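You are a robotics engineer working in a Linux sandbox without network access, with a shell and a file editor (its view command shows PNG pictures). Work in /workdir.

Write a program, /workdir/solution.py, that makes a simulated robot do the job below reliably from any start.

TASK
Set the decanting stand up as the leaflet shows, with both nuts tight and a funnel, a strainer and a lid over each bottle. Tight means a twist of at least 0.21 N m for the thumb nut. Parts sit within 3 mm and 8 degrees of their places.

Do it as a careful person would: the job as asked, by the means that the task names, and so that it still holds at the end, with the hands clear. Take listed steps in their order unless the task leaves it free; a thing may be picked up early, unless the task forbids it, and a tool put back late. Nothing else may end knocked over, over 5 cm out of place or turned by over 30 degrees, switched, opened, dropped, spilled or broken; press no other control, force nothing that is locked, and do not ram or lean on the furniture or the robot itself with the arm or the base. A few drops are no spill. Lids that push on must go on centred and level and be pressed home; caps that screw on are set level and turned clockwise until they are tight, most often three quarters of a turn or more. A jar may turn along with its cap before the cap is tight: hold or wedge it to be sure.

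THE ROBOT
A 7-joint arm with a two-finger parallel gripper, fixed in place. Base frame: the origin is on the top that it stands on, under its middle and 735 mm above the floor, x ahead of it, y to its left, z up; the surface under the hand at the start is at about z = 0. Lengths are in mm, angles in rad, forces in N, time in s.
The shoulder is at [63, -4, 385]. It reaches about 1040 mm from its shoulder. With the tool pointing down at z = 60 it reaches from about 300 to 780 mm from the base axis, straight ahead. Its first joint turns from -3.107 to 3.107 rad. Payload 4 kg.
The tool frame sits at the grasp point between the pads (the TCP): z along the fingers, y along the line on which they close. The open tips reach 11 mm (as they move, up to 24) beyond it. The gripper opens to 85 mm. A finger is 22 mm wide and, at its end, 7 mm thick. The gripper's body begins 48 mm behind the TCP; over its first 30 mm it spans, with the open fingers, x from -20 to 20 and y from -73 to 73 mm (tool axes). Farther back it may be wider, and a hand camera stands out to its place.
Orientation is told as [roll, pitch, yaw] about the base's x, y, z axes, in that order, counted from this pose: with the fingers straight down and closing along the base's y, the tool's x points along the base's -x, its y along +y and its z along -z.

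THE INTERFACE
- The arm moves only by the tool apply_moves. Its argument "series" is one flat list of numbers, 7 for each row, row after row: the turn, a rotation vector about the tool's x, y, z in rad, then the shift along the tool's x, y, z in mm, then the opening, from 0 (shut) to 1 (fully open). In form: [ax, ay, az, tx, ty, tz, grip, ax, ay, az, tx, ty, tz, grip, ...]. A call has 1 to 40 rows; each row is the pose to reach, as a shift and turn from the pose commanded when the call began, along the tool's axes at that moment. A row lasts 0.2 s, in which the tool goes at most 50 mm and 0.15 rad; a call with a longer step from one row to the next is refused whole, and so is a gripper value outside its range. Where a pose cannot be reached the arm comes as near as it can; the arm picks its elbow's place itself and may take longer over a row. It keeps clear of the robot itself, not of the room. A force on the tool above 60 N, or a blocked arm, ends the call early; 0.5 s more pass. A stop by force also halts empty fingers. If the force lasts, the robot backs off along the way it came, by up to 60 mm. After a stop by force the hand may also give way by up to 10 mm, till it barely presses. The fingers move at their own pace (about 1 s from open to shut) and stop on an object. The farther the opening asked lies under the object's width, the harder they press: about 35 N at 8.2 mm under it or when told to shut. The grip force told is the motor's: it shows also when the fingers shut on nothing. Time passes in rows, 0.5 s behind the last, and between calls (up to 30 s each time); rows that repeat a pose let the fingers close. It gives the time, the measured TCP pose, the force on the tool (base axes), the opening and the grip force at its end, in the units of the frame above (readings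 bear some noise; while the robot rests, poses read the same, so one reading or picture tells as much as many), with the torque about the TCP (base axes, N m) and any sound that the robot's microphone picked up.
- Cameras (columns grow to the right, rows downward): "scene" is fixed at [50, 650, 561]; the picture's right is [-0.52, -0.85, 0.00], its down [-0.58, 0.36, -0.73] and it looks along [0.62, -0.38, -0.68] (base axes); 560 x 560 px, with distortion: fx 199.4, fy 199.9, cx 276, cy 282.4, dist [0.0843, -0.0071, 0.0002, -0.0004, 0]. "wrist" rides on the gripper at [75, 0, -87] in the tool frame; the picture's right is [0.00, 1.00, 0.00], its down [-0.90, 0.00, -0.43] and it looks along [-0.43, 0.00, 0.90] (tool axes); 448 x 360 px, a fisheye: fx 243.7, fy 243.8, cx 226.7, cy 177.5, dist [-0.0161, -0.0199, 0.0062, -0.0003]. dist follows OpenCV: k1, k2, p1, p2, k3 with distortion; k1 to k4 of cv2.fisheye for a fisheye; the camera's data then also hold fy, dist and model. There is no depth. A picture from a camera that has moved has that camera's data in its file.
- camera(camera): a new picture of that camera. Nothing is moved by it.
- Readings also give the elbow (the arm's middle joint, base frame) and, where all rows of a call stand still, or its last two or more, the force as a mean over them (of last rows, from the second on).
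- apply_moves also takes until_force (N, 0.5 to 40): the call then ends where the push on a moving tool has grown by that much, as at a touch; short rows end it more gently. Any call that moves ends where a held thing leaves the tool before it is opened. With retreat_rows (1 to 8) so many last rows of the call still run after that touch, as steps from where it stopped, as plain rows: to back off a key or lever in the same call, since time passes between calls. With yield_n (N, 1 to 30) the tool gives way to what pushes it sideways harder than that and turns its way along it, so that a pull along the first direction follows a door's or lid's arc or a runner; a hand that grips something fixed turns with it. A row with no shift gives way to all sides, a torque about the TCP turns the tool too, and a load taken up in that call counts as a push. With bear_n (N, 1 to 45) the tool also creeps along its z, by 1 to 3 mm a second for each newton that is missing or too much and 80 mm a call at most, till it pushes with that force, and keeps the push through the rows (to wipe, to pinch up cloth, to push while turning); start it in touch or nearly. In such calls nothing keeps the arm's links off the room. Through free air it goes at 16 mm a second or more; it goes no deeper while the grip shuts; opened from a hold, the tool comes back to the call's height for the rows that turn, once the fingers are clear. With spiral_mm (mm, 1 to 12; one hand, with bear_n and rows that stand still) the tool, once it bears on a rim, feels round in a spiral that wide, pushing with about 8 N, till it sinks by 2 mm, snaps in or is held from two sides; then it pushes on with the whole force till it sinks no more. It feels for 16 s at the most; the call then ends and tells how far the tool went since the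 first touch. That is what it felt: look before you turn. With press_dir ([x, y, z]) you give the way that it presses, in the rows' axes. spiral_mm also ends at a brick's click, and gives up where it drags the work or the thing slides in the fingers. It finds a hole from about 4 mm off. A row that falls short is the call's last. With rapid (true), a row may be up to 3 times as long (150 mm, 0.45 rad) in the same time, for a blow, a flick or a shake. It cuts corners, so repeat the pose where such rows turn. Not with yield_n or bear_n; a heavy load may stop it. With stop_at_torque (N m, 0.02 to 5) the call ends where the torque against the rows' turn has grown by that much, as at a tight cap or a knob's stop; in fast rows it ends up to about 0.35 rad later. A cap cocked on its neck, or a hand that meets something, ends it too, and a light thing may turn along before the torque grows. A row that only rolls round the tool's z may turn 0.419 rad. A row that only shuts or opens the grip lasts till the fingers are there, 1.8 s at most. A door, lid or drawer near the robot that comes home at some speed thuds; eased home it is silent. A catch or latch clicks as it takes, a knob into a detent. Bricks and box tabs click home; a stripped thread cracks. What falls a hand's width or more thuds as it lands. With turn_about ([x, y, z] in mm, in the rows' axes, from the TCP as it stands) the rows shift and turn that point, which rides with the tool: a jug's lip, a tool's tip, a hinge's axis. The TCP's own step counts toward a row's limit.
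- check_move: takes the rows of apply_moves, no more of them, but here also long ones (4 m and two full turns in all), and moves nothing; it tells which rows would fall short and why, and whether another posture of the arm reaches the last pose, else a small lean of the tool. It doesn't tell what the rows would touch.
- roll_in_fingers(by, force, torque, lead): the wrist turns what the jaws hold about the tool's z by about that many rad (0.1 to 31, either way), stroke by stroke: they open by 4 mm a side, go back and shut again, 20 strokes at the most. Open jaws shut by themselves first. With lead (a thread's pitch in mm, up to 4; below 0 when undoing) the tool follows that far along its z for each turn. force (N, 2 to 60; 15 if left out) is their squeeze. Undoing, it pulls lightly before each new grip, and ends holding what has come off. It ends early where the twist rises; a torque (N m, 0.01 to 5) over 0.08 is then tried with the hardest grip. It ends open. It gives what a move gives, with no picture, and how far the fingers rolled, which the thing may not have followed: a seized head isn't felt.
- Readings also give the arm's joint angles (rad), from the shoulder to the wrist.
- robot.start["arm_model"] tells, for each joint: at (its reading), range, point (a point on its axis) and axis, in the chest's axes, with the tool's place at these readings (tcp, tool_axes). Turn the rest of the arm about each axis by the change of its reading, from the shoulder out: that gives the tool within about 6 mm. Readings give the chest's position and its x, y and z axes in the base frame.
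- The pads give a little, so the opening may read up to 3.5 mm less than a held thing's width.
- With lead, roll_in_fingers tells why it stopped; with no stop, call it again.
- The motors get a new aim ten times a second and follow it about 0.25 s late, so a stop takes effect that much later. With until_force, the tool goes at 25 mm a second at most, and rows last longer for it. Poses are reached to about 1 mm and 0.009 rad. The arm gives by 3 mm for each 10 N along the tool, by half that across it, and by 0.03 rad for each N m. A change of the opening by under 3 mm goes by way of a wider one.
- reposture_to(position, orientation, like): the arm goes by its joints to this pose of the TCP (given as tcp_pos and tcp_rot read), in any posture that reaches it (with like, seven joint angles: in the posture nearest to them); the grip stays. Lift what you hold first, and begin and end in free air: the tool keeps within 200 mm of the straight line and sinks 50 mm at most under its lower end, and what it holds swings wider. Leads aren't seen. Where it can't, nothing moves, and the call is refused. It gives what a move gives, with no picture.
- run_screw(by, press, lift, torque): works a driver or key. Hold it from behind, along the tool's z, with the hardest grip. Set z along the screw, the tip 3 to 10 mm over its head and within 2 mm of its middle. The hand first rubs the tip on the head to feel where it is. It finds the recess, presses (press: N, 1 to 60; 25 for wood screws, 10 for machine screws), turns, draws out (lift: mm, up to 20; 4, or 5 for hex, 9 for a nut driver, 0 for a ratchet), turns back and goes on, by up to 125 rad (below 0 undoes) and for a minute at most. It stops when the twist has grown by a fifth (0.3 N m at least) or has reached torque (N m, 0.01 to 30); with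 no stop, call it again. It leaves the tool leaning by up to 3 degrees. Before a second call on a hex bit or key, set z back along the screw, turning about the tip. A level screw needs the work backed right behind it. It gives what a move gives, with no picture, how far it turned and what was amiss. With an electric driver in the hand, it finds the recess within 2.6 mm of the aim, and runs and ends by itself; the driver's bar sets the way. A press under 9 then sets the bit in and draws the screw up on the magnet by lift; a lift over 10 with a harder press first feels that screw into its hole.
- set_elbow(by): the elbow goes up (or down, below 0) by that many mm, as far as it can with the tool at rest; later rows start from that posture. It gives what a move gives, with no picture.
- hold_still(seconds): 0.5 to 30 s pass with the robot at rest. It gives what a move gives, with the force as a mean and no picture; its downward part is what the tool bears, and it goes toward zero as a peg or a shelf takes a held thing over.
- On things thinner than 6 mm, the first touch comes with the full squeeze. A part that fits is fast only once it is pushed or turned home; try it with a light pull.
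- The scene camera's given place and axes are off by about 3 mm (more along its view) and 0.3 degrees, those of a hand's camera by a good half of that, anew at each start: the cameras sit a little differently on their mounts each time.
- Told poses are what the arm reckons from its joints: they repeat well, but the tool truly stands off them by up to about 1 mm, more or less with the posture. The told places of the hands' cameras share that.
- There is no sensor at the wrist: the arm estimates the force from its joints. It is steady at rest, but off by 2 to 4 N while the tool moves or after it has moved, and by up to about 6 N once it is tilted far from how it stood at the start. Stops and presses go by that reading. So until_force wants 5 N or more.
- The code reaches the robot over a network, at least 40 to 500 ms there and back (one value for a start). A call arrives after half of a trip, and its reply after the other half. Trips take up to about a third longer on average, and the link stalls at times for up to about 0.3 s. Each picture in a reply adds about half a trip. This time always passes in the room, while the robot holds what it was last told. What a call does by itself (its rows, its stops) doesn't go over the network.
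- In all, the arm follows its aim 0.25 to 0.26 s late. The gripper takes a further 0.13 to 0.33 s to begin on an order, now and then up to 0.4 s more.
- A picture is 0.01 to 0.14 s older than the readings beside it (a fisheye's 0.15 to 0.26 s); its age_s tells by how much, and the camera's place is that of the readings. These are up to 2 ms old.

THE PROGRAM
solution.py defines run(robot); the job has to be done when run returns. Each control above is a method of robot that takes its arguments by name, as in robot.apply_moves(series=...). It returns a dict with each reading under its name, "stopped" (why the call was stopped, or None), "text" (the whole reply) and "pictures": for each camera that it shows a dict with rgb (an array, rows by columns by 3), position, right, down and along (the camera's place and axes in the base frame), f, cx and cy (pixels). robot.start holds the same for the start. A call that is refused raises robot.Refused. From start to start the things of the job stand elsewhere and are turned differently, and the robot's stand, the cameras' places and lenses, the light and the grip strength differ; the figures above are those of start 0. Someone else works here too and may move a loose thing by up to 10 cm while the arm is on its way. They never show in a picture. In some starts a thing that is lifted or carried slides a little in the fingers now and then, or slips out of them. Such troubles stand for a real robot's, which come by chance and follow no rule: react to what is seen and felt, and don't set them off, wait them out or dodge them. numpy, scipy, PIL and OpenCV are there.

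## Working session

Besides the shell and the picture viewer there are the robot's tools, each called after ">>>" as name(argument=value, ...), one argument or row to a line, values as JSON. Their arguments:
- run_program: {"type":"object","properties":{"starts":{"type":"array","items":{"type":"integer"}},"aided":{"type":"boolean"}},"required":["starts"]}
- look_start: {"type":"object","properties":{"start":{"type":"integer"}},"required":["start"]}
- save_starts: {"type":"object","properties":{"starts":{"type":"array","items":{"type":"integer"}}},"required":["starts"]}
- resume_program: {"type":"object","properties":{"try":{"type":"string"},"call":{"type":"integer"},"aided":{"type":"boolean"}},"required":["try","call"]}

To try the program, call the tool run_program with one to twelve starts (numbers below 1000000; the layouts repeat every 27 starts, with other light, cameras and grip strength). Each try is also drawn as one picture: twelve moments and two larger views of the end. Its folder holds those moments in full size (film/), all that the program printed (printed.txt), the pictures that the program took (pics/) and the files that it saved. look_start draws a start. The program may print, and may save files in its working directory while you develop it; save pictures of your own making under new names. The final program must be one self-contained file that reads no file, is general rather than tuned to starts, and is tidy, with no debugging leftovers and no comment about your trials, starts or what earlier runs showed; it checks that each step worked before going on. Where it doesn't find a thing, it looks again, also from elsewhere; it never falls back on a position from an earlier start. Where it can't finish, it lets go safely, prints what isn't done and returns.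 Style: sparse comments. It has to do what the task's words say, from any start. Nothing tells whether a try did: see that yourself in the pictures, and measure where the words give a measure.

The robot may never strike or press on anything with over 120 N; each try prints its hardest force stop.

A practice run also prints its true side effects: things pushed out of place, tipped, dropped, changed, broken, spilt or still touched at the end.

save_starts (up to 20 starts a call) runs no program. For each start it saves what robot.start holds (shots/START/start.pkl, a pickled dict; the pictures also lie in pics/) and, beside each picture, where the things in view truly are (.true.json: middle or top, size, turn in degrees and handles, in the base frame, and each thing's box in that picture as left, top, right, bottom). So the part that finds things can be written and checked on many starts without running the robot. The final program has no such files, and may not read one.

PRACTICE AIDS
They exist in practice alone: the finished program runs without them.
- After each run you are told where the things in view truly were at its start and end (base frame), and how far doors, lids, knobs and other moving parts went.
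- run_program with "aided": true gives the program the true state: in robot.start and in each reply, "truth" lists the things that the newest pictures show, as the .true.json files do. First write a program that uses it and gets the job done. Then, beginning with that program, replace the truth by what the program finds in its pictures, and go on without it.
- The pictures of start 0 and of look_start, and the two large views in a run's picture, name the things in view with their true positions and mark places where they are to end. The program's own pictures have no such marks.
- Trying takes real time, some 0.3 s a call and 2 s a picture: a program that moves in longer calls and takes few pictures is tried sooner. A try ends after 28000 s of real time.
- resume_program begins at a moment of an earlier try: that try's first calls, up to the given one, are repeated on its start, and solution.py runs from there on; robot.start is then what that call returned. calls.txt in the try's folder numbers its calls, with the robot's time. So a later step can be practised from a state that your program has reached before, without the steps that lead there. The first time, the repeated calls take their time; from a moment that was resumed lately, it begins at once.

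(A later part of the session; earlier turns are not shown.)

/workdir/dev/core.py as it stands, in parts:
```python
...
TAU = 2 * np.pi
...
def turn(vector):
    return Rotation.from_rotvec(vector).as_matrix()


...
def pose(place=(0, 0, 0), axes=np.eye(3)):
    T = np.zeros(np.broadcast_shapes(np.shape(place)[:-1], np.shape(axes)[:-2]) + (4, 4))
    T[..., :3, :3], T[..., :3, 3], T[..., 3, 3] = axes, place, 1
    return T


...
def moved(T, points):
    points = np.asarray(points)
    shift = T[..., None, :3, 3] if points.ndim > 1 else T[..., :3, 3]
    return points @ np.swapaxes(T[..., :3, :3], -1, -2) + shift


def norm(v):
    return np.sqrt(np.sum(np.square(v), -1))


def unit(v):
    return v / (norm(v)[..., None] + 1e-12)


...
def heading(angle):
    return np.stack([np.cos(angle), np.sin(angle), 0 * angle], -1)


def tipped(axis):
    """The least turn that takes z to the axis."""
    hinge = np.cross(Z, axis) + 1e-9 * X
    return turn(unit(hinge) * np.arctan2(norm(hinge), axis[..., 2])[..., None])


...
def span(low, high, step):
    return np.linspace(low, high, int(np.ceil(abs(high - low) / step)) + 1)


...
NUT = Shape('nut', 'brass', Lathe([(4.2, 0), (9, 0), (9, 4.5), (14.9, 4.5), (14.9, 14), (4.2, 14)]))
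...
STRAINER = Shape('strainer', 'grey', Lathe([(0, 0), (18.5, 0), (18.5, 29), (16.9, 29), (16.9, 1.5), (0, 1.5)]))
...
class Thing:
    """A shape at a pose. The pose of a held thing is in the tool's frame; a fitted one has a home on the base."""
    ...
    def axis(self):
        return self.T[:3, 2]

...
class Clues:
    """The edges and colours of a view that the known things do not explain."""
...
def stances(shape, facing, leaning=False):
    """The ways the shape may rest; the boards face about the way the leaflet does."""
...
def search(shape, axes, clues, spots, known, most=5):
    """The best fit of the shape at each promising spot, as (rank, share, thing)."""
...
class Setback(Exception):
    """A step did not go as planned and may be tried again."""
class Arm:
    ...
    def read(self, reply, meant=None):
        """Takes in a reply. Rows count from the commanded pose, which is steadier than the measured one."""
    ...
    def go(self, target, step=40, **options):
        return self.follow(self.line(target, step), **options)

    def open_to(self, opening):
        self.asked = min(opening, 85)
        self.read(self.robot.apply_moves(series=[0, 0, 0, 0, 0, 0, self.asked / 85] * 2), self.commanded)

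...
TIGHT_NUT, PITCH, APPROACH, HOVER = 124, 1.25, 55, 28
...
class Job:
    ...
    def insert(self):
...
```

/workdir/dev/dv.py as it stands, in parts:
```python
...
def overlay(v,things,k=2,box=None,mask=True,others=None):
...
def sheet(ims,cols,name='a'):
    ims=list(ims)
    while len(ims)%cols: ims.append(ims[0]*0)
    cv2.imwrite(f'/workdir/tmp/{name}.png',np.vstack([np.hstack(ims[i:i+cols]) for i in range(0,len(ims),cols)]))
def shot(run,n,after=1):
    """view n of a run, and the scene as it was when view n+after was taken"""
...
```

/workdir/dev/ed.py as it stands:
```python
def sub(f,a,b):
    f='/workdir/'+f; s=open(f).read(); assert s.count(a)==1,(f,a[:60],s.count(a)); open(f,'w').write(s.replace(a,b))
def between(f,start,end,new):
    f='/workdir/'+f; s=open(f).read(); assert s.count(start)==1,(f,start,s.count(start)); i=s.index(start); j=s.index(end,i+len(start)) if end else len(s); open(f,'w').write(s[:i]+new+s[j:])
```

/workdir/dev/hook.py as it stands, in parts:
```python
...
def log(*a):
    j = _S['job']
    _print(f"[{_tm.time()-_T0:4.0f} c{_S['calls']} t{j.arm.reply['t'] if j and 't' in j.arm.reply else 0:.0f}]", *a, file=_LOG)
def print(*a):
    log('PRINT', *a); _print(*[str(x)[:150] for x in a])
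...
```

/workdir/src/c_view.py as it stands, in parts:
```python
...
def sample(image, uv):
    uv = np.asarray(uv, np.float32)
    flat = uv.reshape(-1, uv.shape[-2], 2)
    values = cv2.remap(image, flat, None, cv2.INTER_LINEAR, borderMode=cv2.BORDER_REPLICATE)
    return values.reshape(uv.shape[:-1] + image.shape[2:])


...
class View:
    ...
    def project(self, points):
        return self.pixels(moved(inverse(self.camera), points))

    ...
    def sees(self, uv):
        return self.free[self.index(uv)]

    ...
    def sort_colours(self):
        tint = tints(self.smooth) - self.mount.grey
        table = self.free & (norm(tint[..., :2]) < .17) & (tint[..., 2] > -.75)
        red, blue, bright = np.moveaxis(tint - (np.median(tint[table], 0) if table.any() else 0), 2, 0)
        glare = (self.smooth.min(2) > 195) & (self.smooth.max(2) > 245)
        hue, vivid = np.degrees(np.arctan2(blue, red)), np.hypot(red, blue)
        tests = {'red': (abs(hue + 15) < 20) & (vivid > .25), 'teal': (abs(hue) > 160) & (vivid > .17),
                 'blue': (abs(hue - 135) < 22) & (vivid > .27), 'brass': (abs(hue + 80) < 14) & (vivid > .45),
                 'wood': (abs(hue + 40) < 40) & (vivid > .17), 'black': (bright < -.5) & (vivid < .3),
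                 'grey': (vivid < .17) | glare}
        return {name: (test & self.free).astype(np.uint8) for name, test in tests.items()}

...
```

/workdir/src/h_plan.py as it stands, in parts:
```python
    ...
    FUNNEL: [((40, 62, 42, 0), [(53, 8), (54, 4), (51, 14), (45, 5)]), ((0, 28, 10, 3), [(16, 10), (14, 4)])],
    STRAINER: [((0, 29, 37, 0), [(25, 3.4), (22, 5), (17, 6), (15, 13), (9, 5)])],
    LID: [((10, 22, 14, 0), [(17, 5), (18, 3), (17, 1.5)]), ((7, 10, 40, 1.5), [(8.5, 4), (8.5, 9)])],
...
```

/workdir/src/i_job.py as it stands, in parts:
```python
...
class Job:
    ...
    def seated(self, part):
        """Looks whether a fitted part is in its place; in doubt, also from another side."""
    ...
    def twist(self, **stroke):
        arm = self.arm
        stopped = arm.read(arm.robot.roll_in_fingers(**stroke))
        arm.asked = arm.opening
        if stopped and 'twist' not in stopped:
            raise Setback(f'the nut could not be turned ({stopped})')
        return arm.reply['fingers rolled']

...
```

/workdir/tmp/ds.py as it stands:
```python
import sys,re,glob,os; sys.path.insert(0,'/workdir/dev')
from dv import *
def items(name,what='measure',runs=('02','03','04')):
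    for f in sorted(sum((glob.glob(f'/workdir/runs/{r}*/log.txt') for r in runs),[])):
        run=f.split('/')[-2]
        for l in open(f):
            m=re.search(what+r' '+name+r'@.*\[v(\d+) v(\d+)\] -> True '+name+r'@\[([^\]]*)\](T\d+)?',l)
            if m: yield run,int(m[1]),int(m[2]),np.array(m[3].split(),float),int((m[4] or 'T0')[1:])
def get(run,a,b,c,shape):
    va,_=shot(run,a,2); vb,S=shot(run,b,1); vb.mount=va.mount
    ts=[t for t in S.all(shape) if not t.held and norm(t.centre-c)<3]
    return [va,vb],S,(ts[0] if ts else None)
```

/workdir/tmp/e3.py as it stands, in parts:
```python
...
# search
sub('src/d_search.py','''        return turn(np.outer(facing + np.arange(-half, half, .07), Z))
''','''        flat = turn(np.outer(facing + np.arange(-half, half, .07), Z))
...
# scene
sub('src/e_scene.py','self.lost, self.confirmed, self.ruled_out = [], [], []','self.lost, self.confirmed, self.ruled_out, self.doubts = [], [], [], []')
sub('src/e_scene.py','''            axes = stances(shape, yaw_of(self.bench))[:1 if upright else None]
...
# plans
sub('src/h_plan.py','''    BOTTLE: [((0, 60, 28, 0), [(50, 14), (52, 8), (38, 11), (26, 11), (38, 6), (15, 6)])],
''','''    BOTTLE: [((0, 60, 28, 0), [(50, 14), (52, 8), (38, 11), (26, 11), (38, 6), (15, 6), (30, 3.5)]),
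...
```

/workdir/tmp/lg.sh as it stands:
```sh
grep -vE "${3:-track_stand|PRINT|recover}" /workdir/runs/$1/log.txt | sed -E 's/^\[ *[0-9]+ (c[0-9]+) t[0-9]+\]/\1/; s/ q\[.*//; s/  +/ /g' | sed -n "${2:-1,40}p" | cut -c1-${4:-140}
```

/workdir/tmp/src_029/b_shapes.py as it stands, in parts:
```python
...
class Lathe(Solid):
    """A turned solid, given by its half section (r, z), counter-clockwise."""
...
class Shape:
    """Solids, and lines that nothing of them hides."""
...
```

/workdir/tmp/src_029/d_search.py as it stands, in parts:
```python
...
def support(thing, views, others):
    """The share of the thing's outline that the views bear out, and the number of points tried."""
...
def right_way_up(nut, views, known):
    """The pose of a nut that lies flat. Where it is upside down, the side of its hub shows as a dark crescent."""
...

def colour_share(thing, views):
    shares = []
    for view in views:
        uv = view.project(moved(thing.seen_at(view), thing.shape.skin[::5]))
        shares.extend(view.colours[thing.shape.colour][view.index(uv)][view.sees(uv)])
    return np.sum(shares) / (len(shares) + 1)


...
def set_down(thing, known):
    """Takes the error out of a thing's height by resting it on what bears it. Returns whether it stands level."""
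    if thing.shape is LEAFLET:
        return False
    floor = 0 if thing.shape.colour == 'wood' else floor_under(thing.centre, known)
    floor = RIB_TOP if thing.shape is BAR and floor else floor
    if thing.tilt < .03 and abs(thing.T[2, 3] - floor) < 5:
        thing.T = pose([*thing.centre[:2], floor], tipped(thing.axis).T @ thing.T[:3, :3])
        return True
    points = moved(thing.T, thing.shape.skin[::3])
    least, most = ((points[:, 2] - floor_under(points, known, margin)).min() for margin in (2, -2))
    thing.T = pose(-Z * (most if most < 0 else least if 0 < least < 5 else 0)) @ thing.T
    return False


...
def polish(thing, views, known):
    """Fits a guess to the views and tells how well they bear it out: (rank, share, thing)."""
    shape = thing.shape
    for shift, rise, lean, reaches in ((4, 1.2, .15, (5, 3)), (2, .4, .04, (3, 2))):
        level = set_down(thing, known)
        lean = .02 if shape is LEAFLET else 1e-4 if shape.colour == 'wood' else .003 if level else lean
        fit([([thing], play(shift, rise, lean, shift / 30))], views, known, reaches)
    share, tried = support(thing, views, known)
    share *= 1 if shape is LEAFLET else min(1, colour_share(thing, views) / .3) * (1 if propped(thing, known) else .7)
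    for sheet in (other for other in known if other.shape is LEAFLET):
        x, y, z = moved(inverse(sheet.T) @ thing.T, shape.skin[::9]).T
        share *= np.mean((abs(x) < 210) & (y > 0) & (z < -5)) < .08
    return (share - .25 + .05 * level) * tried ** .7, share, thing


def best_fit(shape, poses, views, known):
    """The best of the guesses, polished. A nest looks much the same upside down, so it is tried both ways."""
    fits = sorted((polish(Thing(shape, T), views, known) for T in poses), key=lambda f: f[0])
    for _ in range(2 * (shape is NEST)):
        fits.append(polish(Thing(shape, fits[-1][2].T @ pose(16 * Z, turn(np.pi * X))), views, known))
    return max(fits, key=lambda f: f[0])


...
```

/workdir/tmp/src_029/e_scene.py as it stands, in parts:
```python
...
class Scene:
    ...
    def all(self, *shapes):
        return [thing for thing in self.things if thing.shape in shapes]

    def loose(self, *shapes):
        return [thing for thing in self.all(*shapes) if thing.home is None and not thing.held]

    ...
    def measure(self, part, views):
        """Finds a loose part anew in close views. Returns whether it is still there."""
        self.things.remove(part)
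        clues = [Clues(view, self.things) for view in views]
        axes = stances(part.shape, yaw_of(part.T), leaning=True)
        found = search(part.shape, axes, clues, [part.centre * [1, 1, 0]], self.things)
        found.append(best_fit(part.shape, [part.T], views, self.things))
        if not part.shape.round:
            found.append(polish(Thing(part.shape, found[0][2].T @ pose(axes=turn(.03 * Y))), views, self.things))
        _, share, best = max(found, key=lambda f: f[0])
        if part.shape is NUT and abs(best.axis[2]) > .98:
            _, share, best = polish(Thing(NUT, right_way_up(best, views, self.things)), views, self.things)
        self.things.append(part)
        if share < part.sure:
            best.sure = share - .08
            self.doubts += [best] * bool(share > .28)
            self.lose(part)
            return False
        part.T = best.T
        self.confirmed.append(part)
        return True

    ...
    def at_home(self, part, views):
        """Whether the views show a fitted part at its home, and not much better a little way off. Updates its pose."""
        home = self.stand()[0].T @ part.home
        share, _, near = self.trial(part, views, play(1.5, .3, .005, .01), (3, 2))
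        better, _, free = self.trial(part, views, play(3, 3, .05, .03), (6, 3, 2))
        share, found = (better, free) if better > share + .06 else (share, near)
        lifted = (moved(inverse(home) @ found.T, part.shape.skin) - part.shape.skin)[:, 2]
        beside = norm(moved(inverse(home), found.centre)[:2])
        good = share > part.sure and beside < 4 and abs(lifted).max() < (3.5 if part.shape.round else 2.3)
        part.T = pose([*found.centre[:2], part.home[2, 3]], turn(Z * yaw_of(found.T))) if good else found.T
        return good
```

```bash
cd /workdir && python3 - <<'E'
import sys; sys.path.insert(0,'dev')
from ed import *
f='src/d_search.py'
sub(f,'''def colour_share(thing, views):''','''def turned_over(thing):
    centre = thing.shape.centre
    return Thing(thing.shape, thing.T @ pose(centre, turn(np.pi * X)) @ pose(-centre))


def mouth_fits(strainer, views):
    """Whether a strainer is open at the end where it is taken to be: a mouth shows a bright rim round a dark inside."""
    radii, vote = span(12, 19, .5), .02
    for view, side in itertools.product(views, (-1, 1)):
        end = STRAINER.centre * (1 + side)
        facing = side * unit(view.eye - moved(strainer.T, end)) @ strainer.axis
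        uv = view.project(moved(strainer.T, end + radii[:, None, None] * heading(span(0, TAU, .2))))
        seen = view.sees(uv).all(0)
        if facing > .12 and seen.sum() > 8:
            light = np.log(sample(view.smooth, uv[:, seen]).sum(-1) + 18)
            vote += side * facing * (np.median(light[radii > 16.4].max(0) - light[radii < 15.1].min(0)) - .18)
    return vote > 0


def colour_share(thing, views):''')
sub(f,"polish(Thing(shape, fits[-1][2].T @ pose(16 * Z, turn(np.pi * X))), views, known)","polish(turned_over(fits[-1][2]), views, known)")
f='src/e_scene.py'
sub(f,'''        self.things.append(part)
        if share < part.sure:''','''        if part.shape is STRAINER:
            guess = best if best.axis @ part.axis > 0 else turned_over(best)
            _, share, best = polish(guess if mouth_fits(guess, views) else turned_over(guess), views, self.things)
        self.things.append(part)
        earlier = [doubt.sure for doubt in self.doubts if doubt.shape is part.shape and norm(doubt.centre - best.centre) < 5]
        if share < min([part.sure] + earlier):''')
sub(f,'''        part.T = best.T
        self.confirmed.append(part)''','''        part.T, part.sure = best.T, min(part.sure, share)
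        self.confirmed.append(part)''')
sub(f,'''        part.T = pose([*found.centre[:2]''','''        good = good and (part.shape is not STRAINER or mouth_fits(found, views))
        part.T = pose([*found.centre[:2]''')
f='src/c_view.py'
sub(f,'''        glare = (self.smooth.min(2) > 195) & (self.smooth.max(2) > 245)
''','''        glare = (self.smooth[..., :2].min(2) > 195) & (self.smooth.max(2) > 245)
''')
sub(f,"""'brass': (abs(hue + 80) < 14) & (vivid > .45),
""","""
                 'brass': (abs(hue + 80) < 14) & (vivid > .45) | glare & (abs(hue + 70) < 35) & (vivid > .1),
""")
sub(f,"(vivid > .27), \n","(vivid > .27),\n")
sub('src/h_plan.py',"[(25, 3.4), (22, 5), (17, 6), (15, 13), (9, 5)]","[(25, 3.4), (22, 5), (17, 6), (15, 13), (9, 5), (4, 3.4)]")
E
python3 dev/build.py hook; cat > tmp/st3.py <<'E'
import sys; sys.path.insert(0,'/workdir/tmp')
from ds import *
for run,a,b,sh,c in [('038_start1036',79,80,NUT,(265,358,7)),('038_start1036',153,154,NUT,(265,358,7)),('038_start1036',227,228,NUT,(265,358,7)),('038_start1101',95,96,STRAINER,(387,192,18)),('038_start1101',100,101,STRAINER,(601,100,14)),('038_start1101',106,107,STRAINER,(565,365,22)),('029_start125',122,123,STRAINER,None),('029_start119',160,161,STRAINER,None)]:
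    va,S=shot(run,a,0); vb,_=shot(run,b,0); vb.mount=va.mount; V=[va,vb]
    th=min(S.loose(sh),key=lambda t:norm(t.centre-c) if c else -t.tilt); ax=th.axis.copy(); ok=S.measure(th,V)
    print(run,a,ok,th.centre,ax,th.axis,round(support(th,V,S.things)[0],2),round(colour_share(th,V),2))
n=bad=0
for run,a,b,c,t in items('nut','at_home',('024','029','038')):
    V,S,th=get(run,a,b,c,NUT)
    if th is None: continue
    n+=1
    if right_way_up(th,V,[x for x in S.things if x is not th])[2,2]<0: bad+=1; print(run,a,c)
print(n,bad)
E
OPENBLAS_NUM_THREADS=1 python3 tmp/st3.py | tail -30
```

```text
1933 lines
038_start1036 79 True [265.37 358.12   7.78] [-0.  0.  1.] [-0.05 -0.03 -1.  ] 0.56 0.54
038_start1036 153 True [265.13 358.21   7.63] [-0.02  0.16  0.99] [-0.05 -0.02 -1.  ] 0.59 0.42
038_start1036 227 True [265.35 358.2    7.68] [ 0.01 -0.03 -1.  ] [-0.03 -0.04 -1.  ] 0.59 0.53
038_start1101 95 True [387.12 192.03  18.42] [-0.94  0.35  0.02] [-0.93  0.36  0.01] 0.63 0.98
038_start1101 100 True [604.02 101.9   16.82] [0. 0. 1.] [ 0.15  0.08 -0.99] 0.42 1.0
038_start1101 106 True [565.64 365.42  22.76] [0. 0. 1.] [0. 0. 1.] 0.61 0.69
029_start125 122 True [677.03 298.25  26.27] [-0.39 -0.92  0.02] [-0.38 -0.92 -0.  ] 0.75 0.63
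029_start119 160 True [409.2  463.46  18.42] [-0.21 -0.98 -0.04] [ 0.16  0.99 -0.03] 0.72 0.98
98 0
```

```bash
cd /workdir && for s in 1123 1048; do sh tmp/lg.sh 038_start$s '1,900' 'PRINT|track_stand|set_elbow|recover|check_move' 170 | grep -B1 -A4 "take.*SETBACK the fingers did not"; done; sh tmp/lg.sh 038_start1123 '1,900' 'PRINT|track_stand|set_elbow|recover|check_move' 150 | grep -B7 -A6 "tighten.*SETBACK"; grep -h "roll_in" runs/02[0-4]*/log.txt runs/038*/log.txt | sed -E 's/.*\] [0-9.]+ //' | sed -E 's/[0-9]\.[0-9]+/N/' | sort | uniq -c
```

```text
c43 measure nest@[220.4 251.4 15.9] [v19 v20] -> True nest@[220.4 251.8 15.5] 0.89
c51 take nest@[220.4 251.8 15.5] [v19 v20] plan3.9 SETBACK the fingers did not get round the nest
c51 install nest SETBACK the fingers did not get round the nest
c58 lose nest@[220.3 251.9 15.5] -> None 
c58 measure nest@[220.3 251.9 15.5] [v22 v23] -> False nest@[220.3 251.9 15.5] 0.11
c62 measure nest@[167.1 268.6 15.6] [v24 v25] -> True nest@[166.9 268.8 15.7] 0.90
c44 measure nest@[129.8 252. 15.9] [v19 v20] -> True nest@[130.1 252.5 15.6] 0.88
c52 take nest@[130.1 252.5 15.6] [v19 v20] plan2.9 SETBACK the fingers did not get round the nest
c52 install nest SETBACK the fingers did not get round the nest
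c59 measure nest@[130.3 252.3 15.6] [v22 v23] -> True nest@[143.2 280.6 15.3] 0.87
c67 take nest@[143.2 280.6 15.3] [v22 v23] plan3.1 -> None tool [143. 280.2 63.4]t0 o41.6 lean0
c70 weigh_up v25 -> None [-0.5 0. 30.7]t0 0.78 [-0.3 0. -0. ]
c276 feel_in [433.3 326.6 157.1]t0 8 3 -> True nut 0.3 err [ 0.2 -0.5 -0.3]
c283 at_home nut@[433. 327.2 138. ] [v76 v77] -> True nut@[433.1 327.2 138. ] 0.64[0.1 0.1 0.1] 0.66[0.2 0.2 0.9]
c283 install nut -> None 
c289 roll_in_fingers 12.008 [433.2, 327.2, 155.8] 44.4 None 
c291 roll_in_fingers 12.008 [432.9, 327.3, 153.6] 42.4 None 
c293 roll_in_fingers 12.008 [433.2, 327.0, 149.8] 42.0 None 
c295 roll_in_fingers 1.396 [433.5, 327.4, 149.1] 42.0 it turns too hard, or the strokes slip, at about 0.23 N m 
c295 tighten nut@[433.1 327.2 138. ] SETBACK the nut could not be turned (it turns too hard, or the strokes slip, at about 0.23 N m)
c304 roll_in_fingers 0.384 [431.9, 326.9, 157.4] 45.2 the twist at the wrist rose to the torque asked for 
c305 roll_in_fingers 0.349 [432.1, 327.2, 157.2] 43.3 None 
c311 at_home nut@[433.1 327.1 131. ] [v80 v81] -> True nut@[433.3 327.3 131. ] 0.69[0.3 0.2 0.1] 0.69[0.3 0.3 0.6]
c311 tighten nut@[433. 326.7 138. ] -> None 
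c315 measure funnel@[790.3 81.1 31. ] [v82 v83] -> True funnel@[787.9 81.7 31.2] 0.66
c323 take funnel@[787.9 81.7 31.2] [v82 v83] plan0.9 -> None tool [785.5 80.3 91.3]t11 o42.0 lean11
    255 None 
      1 it turns too hard, or the strokes slip, at about N N m 
    189 the twist at the wrist rose to the torque asked for 
```

```bash
cd /workdir && python3 - <<'E'
import sys; sys.path.insert(0,'dev')
from ed import *
f='src/i_job.py'
between(f,'    def twist(self, **stroke):','    def tighten','''    def twist(self, **stroke):
        """Turns the nut between the fingers. Returns by how much, and whether the twist rose to the torque asked for."""
        arm = self.arm
        stopped = arm.read(arm.robot.roll_in_fingers(**stroke)) or ''
        arm.asked = arm.opening
        if stopped and 'twist' not in stopped and 'too hard' not in stopped:
            raise Setback(f'the nut could not be turned ({stopped})')
        return arm.reply['fingers rolled'], 'rose to the torque' in stopped

''')
between(f,'        rolled, travel = 0, nut.T[2, 3] - TIGHT_NUT','        if not self.seated(nut):','''        start = nut.T[2, 3]
        for _ in range(8):
            rolled, firm = self.twist(by=12, force=15, torque=.3, lead=PITCH)
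            if rolled < 1:
                break
            nut.home[2, 3] = nut.T[2, 3] = max(nut.T[2, 3] - rolled / TAU * PITCH, TIGHT_NUT)
            arm.go(pose(target[:3, 3] + Z * (nut.T[2, 3] - start), tipped(-arm.tool[:3, 2]).T @ arm.tool[:3, :3]))
        firm |= self.twist(by=.35, force=60, torque=.5)[1]
        arm.go(arm.tool @ pose(-APPROACH * Z), 14)
        arm.open_to(85)
        if not firm:
            raise Setback('the nut did not come tight')
        nut.home[2, 3] = nut.T[2, 3] = TIGHT_NUT
''')
E
python3 dev/build.py hook; cat > tmp/st4.py <<'E'
import sys; sys.path.insert(0,'/workdir/tmp')
from ds import *
va,S=shot('038_start1101',100,0); vb,_=shot('038_start1101',101,0); vb.mount=va.mount; V=[va,vb]
th=min(S.loose(STRAINER),key=lambda t:norm(t.centre-(601,100,14))); O=[t for t in S.things if t is not th]
R=[polish(Thing(STRAINER,th.T),V,O),polish(turned_over(th),V,O)]
R+=search(STRAINER,stances(STRAINER,0,True),[Clues(v,O) for v in V],[th.centre*[1,1,0]],O)
for r in R: print(round(r[0],1),round(r[1],2),r[2].centre,r[2].axis)
sheet([overlay(v,[r[2]],3,(th.centre,36),False,O) for r in R for v in V],6)
E
OPENBLAS_NUM_THREADS=1 python3 tmp/st4.py; sed -n '/^class Thing/,/^def /p' src/b_shapes.py | head -32
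```

```text
1935 lines
11.5 0.45 [601.53 100.51  14.2 ] [0. 0. 1.]
6.0 0.43 [603.05 102.12  15.74] [ 0.14  0.05 -0.99]
11.6 0.46 [601.58 100.53  14.22] [0. 0. 1.]
class Thing:
    """A shape at a pose. The pose of a held thing is in the tool's frame; a fitted one has a home on the base."""

    def __init__(self, shape, T, held=False, home=None):
        self.shape, self.T, self.held, self.home = shape, T, held, home
        self.sure = .42 if shape.round or shape is BASE else .55  # share of its outline that proves it is there

    @property
    def centre(self):
        return moved(self.T, self.shape.centre)

    @property
    def axis(self):
        return self.T[:3, 2]

    @property
    def tilt(self):
        return np.arccos(np.clip(self.T[2, 2], -1, 1))

    def seen_at(self, view):
        return view.tool @ self.T if self.held else self.T


def hand_boxes(opening):
```

View /workdir/tmp/a.png

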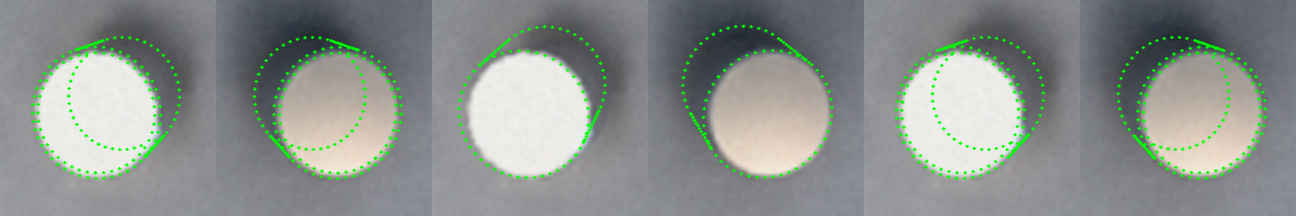

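```bash
cd /workdir && sed -n '/^class Lathe/,/^class Plate/p' src/b_shapes.py; python3 - <<'E'
import sys; sys.path.insert(0,'dev')
from ed import *
f='src/d_search.py'
sub(f,'''    if thing.tilt < .03 and abs(thing.T[2, 3] - floor) < 5:
        thing.T = pose([*thing.centre[:2], floor], tipped(thing.axis).T @ thing.T[:3, :3])
        return True
''','''    up = np.sign(thing.axis[2])
    height = floor + (1 - up) * thing.shape.centre[2]
    if up * thing.axis[2] > np.cos(.03) and abs(thing.T[2, 3] - height) < 5:
        thing.T = pose([*thing.centre[:2], height], tipped(up * thing.axis).T @ thing.T[:3, :3])
        return True
''')
sub(f,"return (share - .25 + .05 * level) * tried ** .7, share, thing","return (share - .25 + .05 * (level and thing.axis[2] > 0)) * tried ** .7, share, thing")
E
python3 dev/build.py hook; cat > tmp/st5.py <<'E'
import sys; sys.path.insert(0,'/workdir/tmp')
from ds import *
va,S=shot('038_start1101',100,0); vb,_=shot('038_start1101',101,0); vb.mount=va.mount; V=[va,vb]
th=min(S.loose(STRAINER),key=lambda t:norm(t.centre-(601,100,14))); O=[t for t in S.things if t is not th]
D=[get(run,a,b,c,STRAINER) for run,a,b,c,t in list(items('strainer',runs=('024','038')))[::2]+[i for i in items('strainer') if i[4]>30]]
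for r,h in ((18.5,0),(17.5,1),(17,1.5),(16.9,.4),(16.5,2)):
    sh=Shape('strainer','grey',Lathe([(0,0),(r,0)]+[(18.5,h)]*(h>0)+[(18.5,29),(16.9,29),(16.9,1.5+h*.3),(0,1.5+h*.3)]))
    x=polish(turned_over(Thing(sh,th.T)),V,O)
    s=[polish(Thing(sh,t.T),W,[o for o in Q.things if o is not t])[1] for W,Q,t in D if t]
    print(r,h,round(x[1],2),x[2].centre,x[2].axis,np.percentile(s[:-4],[0,25,50,100]),np.array(s[-4:]))
E
OPENBLAS_NUM_THREADS=1 python3 tmp/st5.py
```

```text
class Lathe(Solid):
    """A turned solid, given by its half section (r, z), counter-clockwise."""

    def __init__(self, section, at=(0, 0), step=2.5):
        self.at, self.step = np.array([*at, 0.]), step
        self.start = np.array(section, float)
        self.run = np.roll(self.start, -1, 0) - self.start
        self.normal = unit(self.run[:, ::-1] * [1, -1])
        edges, skin = [], []
        for (r, z), run, before, after in zip(self.start, self.run, np.roll(self.normal, 1, 0), self.normal):
            if r > 0 and before @ after < .9:
                point, out = loop(r, r, r, step)
                faces = [nr * out + nz * Z for nr, nz in (before, after)]
                edges.append(np.stack([self.at + point + z * Z, np.cross(Z, out), *faces], 1))
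            for rr, zz in (r, z) + np.outer(span(0, 1, 2.5 / norm(run))[:-1], run):
                skin.append(self.at + heading(span(0, TAU, 2.5 / (rr + .1))) * rr + zz * Z)
        self.edges, self.skin = np.vstack(edges), np.vstack(skin)

    def outline(self, eye):
        parts = [super().outline(eye)]
        eye = eye - self.at
        for start, run, (nr, nz) in zip(self.start, self.run, self.normal):
            n = round(norm(run) / self.step)
            cos = (nr * start[0] - nz * (eye[2] - start[1])) / (nr * norm(eye[:2]) + 1e-9)
            if nr > .1 and n and abs(cos) < 1:
                r, z = (start + np.outer((np.arange(n) + .5) / n, run)).T
                for out in heading(np.arctan2(eye[1], eye[0]) + np.arccos(cos) * np.array([-1, 1])):
                    tangent = np.tile(nr * Z - nz * out, (n, 1))
                    parts.append((self.at + np.outer(r, out) + np.outer(z, Z), tangent, np.ones(n)))
        return [np.concatenate(column) for column in zip(*parts)]

    def hides(self, points, eye):
        p, d = (points - self.at).T[:, :, None], unit(eye - points).T[:, :, None]
        nr, nz = self.normal.T
        offset = np.sum(self.normal * self.start, 1) - nz * p[2]
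        a = nr ** 2 * (d[0] ** 2 + d[1] ** 2) - (nz * d[2]) ** 2 + 1e-12
        b = nr ** 2 * (p[0] * d[0] + p[1] * d[1]) + offset * nz * d[2]
        c = nr ** 2 * (p[0] ** 2 + p[1] ** 2) - offset ** 2
        t = (-b + np.sqrt(np.maximum(b * b - a * c, 0)) * np.array([-1, 1])[:, None, None]) / a
        r = np.hypot(p[0] + t * d[0], p[1] + t * d[1]) - self.start[:, 0]
        z = p[2] + t * d[2] - self.start[:, 1]
        share = (r * self.run[:, 0] + z * self.run[:, 1]) / norm(self.run) ** 2
        return ((t > .7) & (abs(r * nr + z * nz) < .01) & (share >= 0) & (share <= 1)).any((0, 2))


class Plate(Solid):
1937 lines
18.5 0 0.35 [600.22 100.84  14.24] [ 0. -0. -1.] [0.46 0.59 0.63 0.76] [0.72 0.62 0.75 0.66]
17.5 1 0.52 [601.13 100.52  13.98] [ 0. -0. -1.] [0.46 0.59 0.62 0.76] [0.74 0.61 0.74 0.68]
17 1.5 0.5 [601.16 100.54  14.17] [-0. -0. -1.] [0.46 0.59 0.62 0.76] [0.73 0.66 0.71 0.66]
16.9 0.4 0.37 [600.32 100.87  14.18] [ 0. -0. -1.] [0.46 0.59 0.62 0.76] [0.74 0.77 0.75 0.68]
16.5 2 0.43 [600.79 100.71  14.32] [ 0. -0. -1.] [0.46 0.59 0.63 0.76] [0.71 0.63 0.67 0.63]
```

```bash
cd /workdir && ls src dev tmp | head -100 && wc -l src/*.py && cat src/b_shapes.py
```

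```text
dev:
build.py
core.py
dv.py
ed.py
hook.py
lib0.py
mkresume.py
probe.py
resume.py
stress.py
survey0.py

src:
a_geom.py
b_shapes.py
c_view.py
d_search.py
e_scene.py
f_room.py
g_arm.py
h_plan.py
i_job.py

tmp:
a.png
all10.sh
b.png
c1.py
cal4.pkl
det_009_start10.pkl
det_009_start13.pkl
det_009_start15.pkl
det_009_start5.pkl
det_009_start6.pkl
det_009_start8.pkl
det_010_start12.pkl
det_010_start14.pkl
det_010_start17.pkl
det_010_start19.pkl
det_010_start2.pkl
det_010_start21.pkl
det_010_start24.pkl
det_010_start26.pkl
det_010_start7.pkl
det_010_start9.pkl
dr.py
ds.py
e1.py
e2.py
e3.py
f1.py
f2.py
f3.py
f4.py
f5.py
f6.py
f7.py
f8.py
f9.py
g1.py
g2.py
g3.py
g4.py
g5.py
g6.py
g7.py
g8.py
lg.sh
list.py
m1.txt
m2.py
m2.txt
mc.py
mc.sh
mc1.txt
mc2.txt
mc_1_8.pkl
mcd.py
mcd2.py
meas.py
mem.txt
mount4.pkl
n1.py
n2.py
n3.py
n4.py
nuts.pkl
o1
o1.txt
o2
o2.txt
ov.py
ov2.py
ov3.py
p1.py
p2.py
p3.py
p4.py
p5.py
   86 src/a_geom.py
  228 src/b_shapes.py
  195 src/c_view.py
  235 src/d_search.py
  202 src/e_scene.py
  132 src/f_room.py
  135 src/g_arm.py
  229 src/h_plan.py
  495 src/i_job.py
 1937 total

# ---------------------------------------------------------------- shapes

def loop(half_x, half_y, corner, step):
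    """Points round a rounded rectangle and its outward normals."""
    signs = np.array([[1, 1, 0], [-1, 1, 0], [-1, -1, 0], [1, -1, 0]])
    hubs = signs * [half_x - corner, half_y - corner, 0]
    points, normals = [], []
    for k in range(4):
        n = max(round(corner * TAU / 4 / step), 3 if corner > 3 else 0)
        normals.append(heading((k + (np.arange(n) + .5) / max(n, 1)) * TAU / 4))
        points.append(hubs[k] + corner * normals[-1])
        side = hubs[(k + 1) % 4] - hubs[k]
        n = round(norm(side) / step)
        normals.append(heading(np.full(n, (k + 1) * TAU / 4)))
        points.append(hubs[k] + corner * normals[-1] + np.outer((np.arange(n) + .5) / max(n, 1), side))
    return np.vstack(points), np.vstack(normals)


class Solid:
    """Has edges: rows of point, tangent and the normals of the two faces that meet there."""

    def outline(self, eye):
        point, tangent, first, second = np.swapaxes(self.edges, 0, 1)
        facing = [np.sum((eye - point) * normal, 1) > 0 for normal in (first, second)]
        seen = facing[0] | facing[1]
        return point[seen], tangent[seen], np.where(facing[0] & facing[1], .6, 1)[seen]


class Lathe(Solid):
    """A turned solid, given by its half section (r, z), counter-clockwise."""

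    def __init__(self, section, at=(0, 0), step=2.5):
        self.at, self.step = np.array([*at, 0.]), step
        self.start = np.array(section, float)
        self.run = np.roll(self.start, -1, 0) - self.start
        self.normal = unit(self.run[:, ::-1] * [1, -1])
        edges, skin = [], []
        for (r, z), run, before, after in zip(self.start, self.run, np.roll(self.normal, 1, 0), self.normal):
            if r > 0 and before @ after < .9:
                point, out = loop(r, r, r, step)
                faces = [nr * out + nz * Z for nr, nz in (before, after)]
                edges.append(np.stack([self.at + point + z * Z, np.cross(Z, out), *faces], 1))
            for rr, zz in (r, z) + np.outer(span(0, 1, 2.5 / norm(run))[:-1], run):
                skin.append(self.at + heading(span(0, TAU, 2.5 / (rr + .1))) * rr + zz * Z)
        self.edges, self.skin = np.vstack(edges), np.vstack(skin)

    def outline(self, eye):
        parts = [super().outline(eye)]
        eye = eye - self.at
        for start, run, (nr, nz) in zip(self.start, self.run, self.normal):
            n = round(norm(run) / self.step)
            cos = (nr * start[0] - nz * (eye[2] - start[1])) / (nr * norm(eye[:2]) + 1e-9)
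            if nr > .1 and n and abs(cos) < 1:
                r, z = (start + np.outer((np.arange(n) + .5) / n, run)).T
                for out in heading(np.arctan2(eye[1], eye[0]) + np.arccos(cos) * np.array([-1, 1])):
                    tangent = np.tile(nr * Z - nz * out, (n, 1))
                    parts.append((self.at + np.outer(r, out) + np.outer(z, Z), tangent, np.ones(n)))
        return [np.concatenate(column) for column in zip(*parts)]

    def hides(self, points, eye):
        p, d = (points - self.at).T[:, :, None], unit(eye - points).T[:, :, None]
        nr, nz = self.normal.T
        offset = np.sum(self.normal * self.start, 1) - nz * p[2]
        a = nr ** 2 * (d[0] ** 2 + d[1] ** 2) - (nz * d[2]) ** 2 + 1e-12
        b = nr ** 2 * (p[0] * d[0] + p[1] * d[1]) + offset * nz * d[2]
        c = nr ** 2 * (p[0] ** 2 + p[1] ** 2) - offset ** 2
        t = (-b + np.sqrt(np.maximum(b * b - a * c, 0)) * np.array([-1, 1])[:, None, None]) / a
        r = np.hypot(p[0] + t * d[0], p[1] + t * d[1]) - self.start[:, 0]
        z = p[2] + t * d[2] - self.start[:, 1]
        share = (r * self.run[:, 0] + z * self.run[:, 1]) / norm(self.run) ** 2
        return ((t > .7) & (abs(r * nr + z * nz) < .01) & (share >= 0) & (share <= 1)).any((0, 2))


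class Plate(Solid):
    """A slab with rounded corners. Its holes are (x, half x, half y, corner radius, depth)."""

    def __init__(self, half_x, half_y, corner, foot, top, holes=(), at=(0, 0), step=2.5):
        self.at, self.holes = np.array([*at, 0.]), holes
        self.low, self.high = self.at + [-half_x, -half_y, foot], self.at + [half_x, half_y, top]
        point, out = loop(half_x, half_y, corner, step)
        rims = [(point + top * Z, out, Z), (point + foot * Z, out, -Z)]
        for x, *size, depth in holes:
            point, out = loop(*size, step)
            rims.append((point + [x, 0, top], -out, Z))
            rims.append((point + [x, 0, top - depth], -out, Z if depth < top - foot else -Z))
        self.edges = np.vstack([np.stack([self.at + point, np.cross(Z, out), out, cap + 0 * out], 1)
                                for point, out, cap in rims])
        self.skin = box_skin(self.low, self.high, 2.5)
        self.skin = self.skin[~self.in_hole(self.skin)]

    def in_hole(self, points):
        inside = np.zeros(points.shape[:-1], bool)
        for x, half_x, half_y, corner, depth in self.holes:
            off = np.maximum(abs(points[..., :2] - self.at[:2] - [x, 0]) - [half_x - corner, half_y - corner], 0)
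            inside |= (norm(off) < corner + .1) & (points[..., 2] > self.high[2] - depth - .1)
        return inside

    def hides(self, points, eye):
        d = unit(eye - points) + 1e-9
        ends = (np.array([self.low + .2, self.high - .2])[:, None] - points) / d
        enter, leave = np.maximum(ends.min(0).max(1), 0), ends.max(0).min(1)
        t = enter + np.linspace(0, 1, 4)[:, None] * (leave - enter)
        inside = points + t[..., None] * d
        corner = (abs(inside - (self.low + self.high) / 2) > (self.high - self.low) / 2 - 3)[..., :2].all(-1)
        return (leave > enter + .5) & ~(self.in_hole(inside) | corner).all(0)


def box_skin(low, high, step):
    axes = [span(a, b, step) for a, b in zip(low, high)]
    return np.vstack([grid(*axes[:k], [low[k], high[k]], *axes[k + 1:]) for k in range(3)])


class Shape:
    """Solids, and lines that nothing of them hides."""

    def __init__(self, name, colour, *solids, centre=None, lines=()):
        self.name, self.colour, self.solids = name, colour, solids
        self.lines = [(line, unit(np.gradient(line, axis=0)), np.ones(len(line))) for line in lines]
        self.round = len(solids) == 1 and isinstance(solids[0], Lathe)
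        self.skin = np.vstack([solid.skin for solid in solids] or lines)
        self.low, self.high = self.skin.min(0), self.skin.max(0)
        self.centre = (self.low + self.high) / 2 if centre is None else np.array(centre)
        self.radius = norm(self.skin - self.centre).max()
        self.known = {}

    def hides(self, points, eye):
        return np.any([solid.hides(points, eye) for solid in self.solids], 0)

    def outline(self, eye):
        """The edges seen from the eye: points, tangents and weights."""
        parts = list(self.lines)
        if self.solids:
            columns = [np.concatenate(c) for c in zip(*(solid.outline(eye) for solid in self.solids))]
            seen = ~self.hides(columns[0], eye)
            parts.append([column[seen] for column in columns])
        return [np.concatenate(c) for c in zip(*parts)]

    def sketch(self, eye):
        """A thinned outline for searching, shared among like views."""
        ray = eye - self.centre
        rise, bearing = np.arctan2(ray[2], norm(ray[:2])), np.arctan2(ray[1], ray[0])
        key = round(rise / .06), 0 if self.round else round(bearing / .15), round(np.log(norm(ray)) / .3)
            way = heading(key[1] * .15) * np.cos(key[0] * .06) + Z * np.sin(key[0] * .06)
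            columns = self.outline(self.centre + way * np.exp(key[2] * .3))
            pick = np.linspace(0, len(columns[0]) - 1, 60 if self.round else 110).astype(int)
            self.known[key] = [column[pick] for column in columns]
        points, tangents, weights = self.known[key]
        cos, sin = (np.cos(bearing), np.sin(bearing)) if self.round else (1, 0)
        spin = np.array([[cos, sin, 0], [-sin, cos, 0], [0, 0, 1]])
        return points @ spin, tangents @ spin, weights


def tube(outer, inner, foot, top, **where):
    return Lathe([(inner, foot), (outer, foot), (outer, top), (inner, top)], **where)


def bores(x, radius, depth):
    return [(side * x, radius, radius, radius, depth) for side in (-1, 1)]


POST_X, BOTTLE_X, POST_TOP, BOARD_TOP, RIB_TOP = 82, 31, 139, 8, 17
BASE = Shape('base', 'grey', Plate(100, 45, 5, 0, 14, [(0, 61, 27, 1, 4)]),
             *(tube(4, 0, 14, POST_TOP, at=(x, 0)) for x in (-POST_X, POST_X)))
NEST = Shape('nest', 'teal', Plate(60, 26, 4, 0, 16, bores(BOTTLE_X, 15, 12)))
BAR = Shape('bar', 'red', Plate(100, 21, 5, 0, 8, bores(BOTTLE_X, 14, 8) + bores(POST_X, 4.75, 8)))
SLEEVE = Shape('sleeve', 'black', tube(8.9, 5.2, 0, 102))
NUT = Shape('nut', 'brass', Lathe([(4.2, 0), (9, 0), (9, 4.5), (14.9, 4.5), (14.9, 14), (4.2, 14)]))
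BOTTLE = Shape('bottle', 'grey', Lathe([(0, 0), (14, 0), (14, 59), (9.1, 66.7), (9.1, 80), (7.5, 80), (7.5, 2), (0, 2)]),
               lines=[loop(13, 13, 13, 3.5)[0] + 1.5 * Z])
FUNNEL = Shape('funnel', 'grey', Lathe([(3.5, 0), (5, 0), (5, 28), (13, 40), (21.5, 40), (21.5, 62), (19.3, 62),
                                        (19.3, 42), (12, 42), (3.5, 28)]))
STRAINER = Shape('strainer', 'grey', Lathe([(0, 0), (18.5, 0), (18.5, 29), (16.9, 29), (16.9, 1.5), (0, 1.5)]))
LID = Shape('lid', 'blue', Lathe([(0, 0), (16, 0), (16, 7), (20, 7), (20, 10), (7, 10), (7, 22), (0, 22)]))
SLAB = Plate(120, 115, 0, 0, BOARD_TOP, step=6)
PEG_BOARD = Shape('board', 'wood', SLAB, *(tube(3.5, 0, 8, 24, at=(x, 82)) for x in (15, 75)),
                  *(Plate(4, 18, 0, 8, RIB_TOP, at=(x, 5)) for x in (-57, 57)))
TUBE_BOARD = Shape('board', 'wood', SLAB, *(tube(17.5, 14, 8, 49, at=(x, -3)) for x in (-80, 0)),
                   *(tube(19, 15.5, 8, 15, at=(x, 80)) for x in (-60, 30)))
LEAFLET = Shape('leaflet', 'red', Plate(210, 152, 0, -3, -1, at=(0, 152), step=6),
                Plate(69, 31, 4, -1, 0, bores(21, 13.5, .1), at=(125, 47), step=6), centre=(125, 47, 0))
MAST = (-57, 170)
PEDESTAL = Shape('robot', 'black', Plate(105, 216, 0, 68, 101, at=(15, 0), step=8), tube(48, 0, 101, 400, at=(60, 0)),
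                 tube(45, 0, 101, 108, at=MAST), tube(28, 0, 101, 600, at=MAST))
PAD_OUTLINE = (-10.6, 42.7, -13.7), (-10.6, 42.7, 10.3), (9.1, 42.7, 10.3), (9.1, 50.3, 10.3), (9.1, 50.3, 3.3)
OPEN_PADS = Shape('pads', 'black', lines=[np.linspace(a, b, round(norm(np.subtract(a, b)) / 1.5))[1:-1] * [1, side, 1]
                                          for a, b in zip(PAD_OUTLINE, PAD_OUTLINE[1:]) for side in (-1, 1)])
LEAFLET_SLOPE = np.radians(60)
STEPS = (NEST, BOTTLE, BOTTLE, SLEEVE, SLEEVE, BAR, NUT, NUT, FUNNEL, FUNNEL, STRAINER, STRAINER, LID, LID)


class Thing:
    """A shape at a pose. The pose of a held thing is in the tool's frame; a fitted one has a home on the base."""

    def __init__(self, shape, T, held=False, home=None):
        self.shape, self.T, self.held, self.home = shape, T, held, home
        self.sure = .42 if shape.round or shape is BASE else .55  # share of its outline that proves it is there

    @property
    def centre(self):
        return moved(self.T, self.shape.centre)

    @property
    def axis(self):
        return self.T[:3, 2]

    @property
    def tilt(self):
        return np.arccos(np.clip(self.T[2, 2], -1, 1))

    def seen_at(self, view):
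        return view.tool @ self.T if self.held else self.T


def hand_boxes(opening):
    """The hand as boxes (low and high corner) in the tool's frame."""
    h, tip = opening / 2, tip_reach(opening)
    side = [((-11, h, tip - 7), (11, h + 7, tip)), ((-11, h, tip - 38), (11, h + 13.5, tip - 7)),
            ((-14, h, tip - 58), (14, h + 32, tip - 38)), ((-19, 0, -100), (19, 65 + opening / 7, -48))]
    other = [((a[0], -b[1], a[2]), (b[0], -a[1], b[2])) for a, b in side]
    rest = [((-58, -19, -120), (-28, 19, -80)), ((36, -19, -140), (104, 19, -79)), ((36, -48, -200), (90, 48, -138))]
    return np.array(side + other + rest, float)


def tip_reach(opening):
    return 24 - .92 * (57.15 - np.sqrt(57.15 ** 2 - (opening / 2 - 4.9) ** 2))
```

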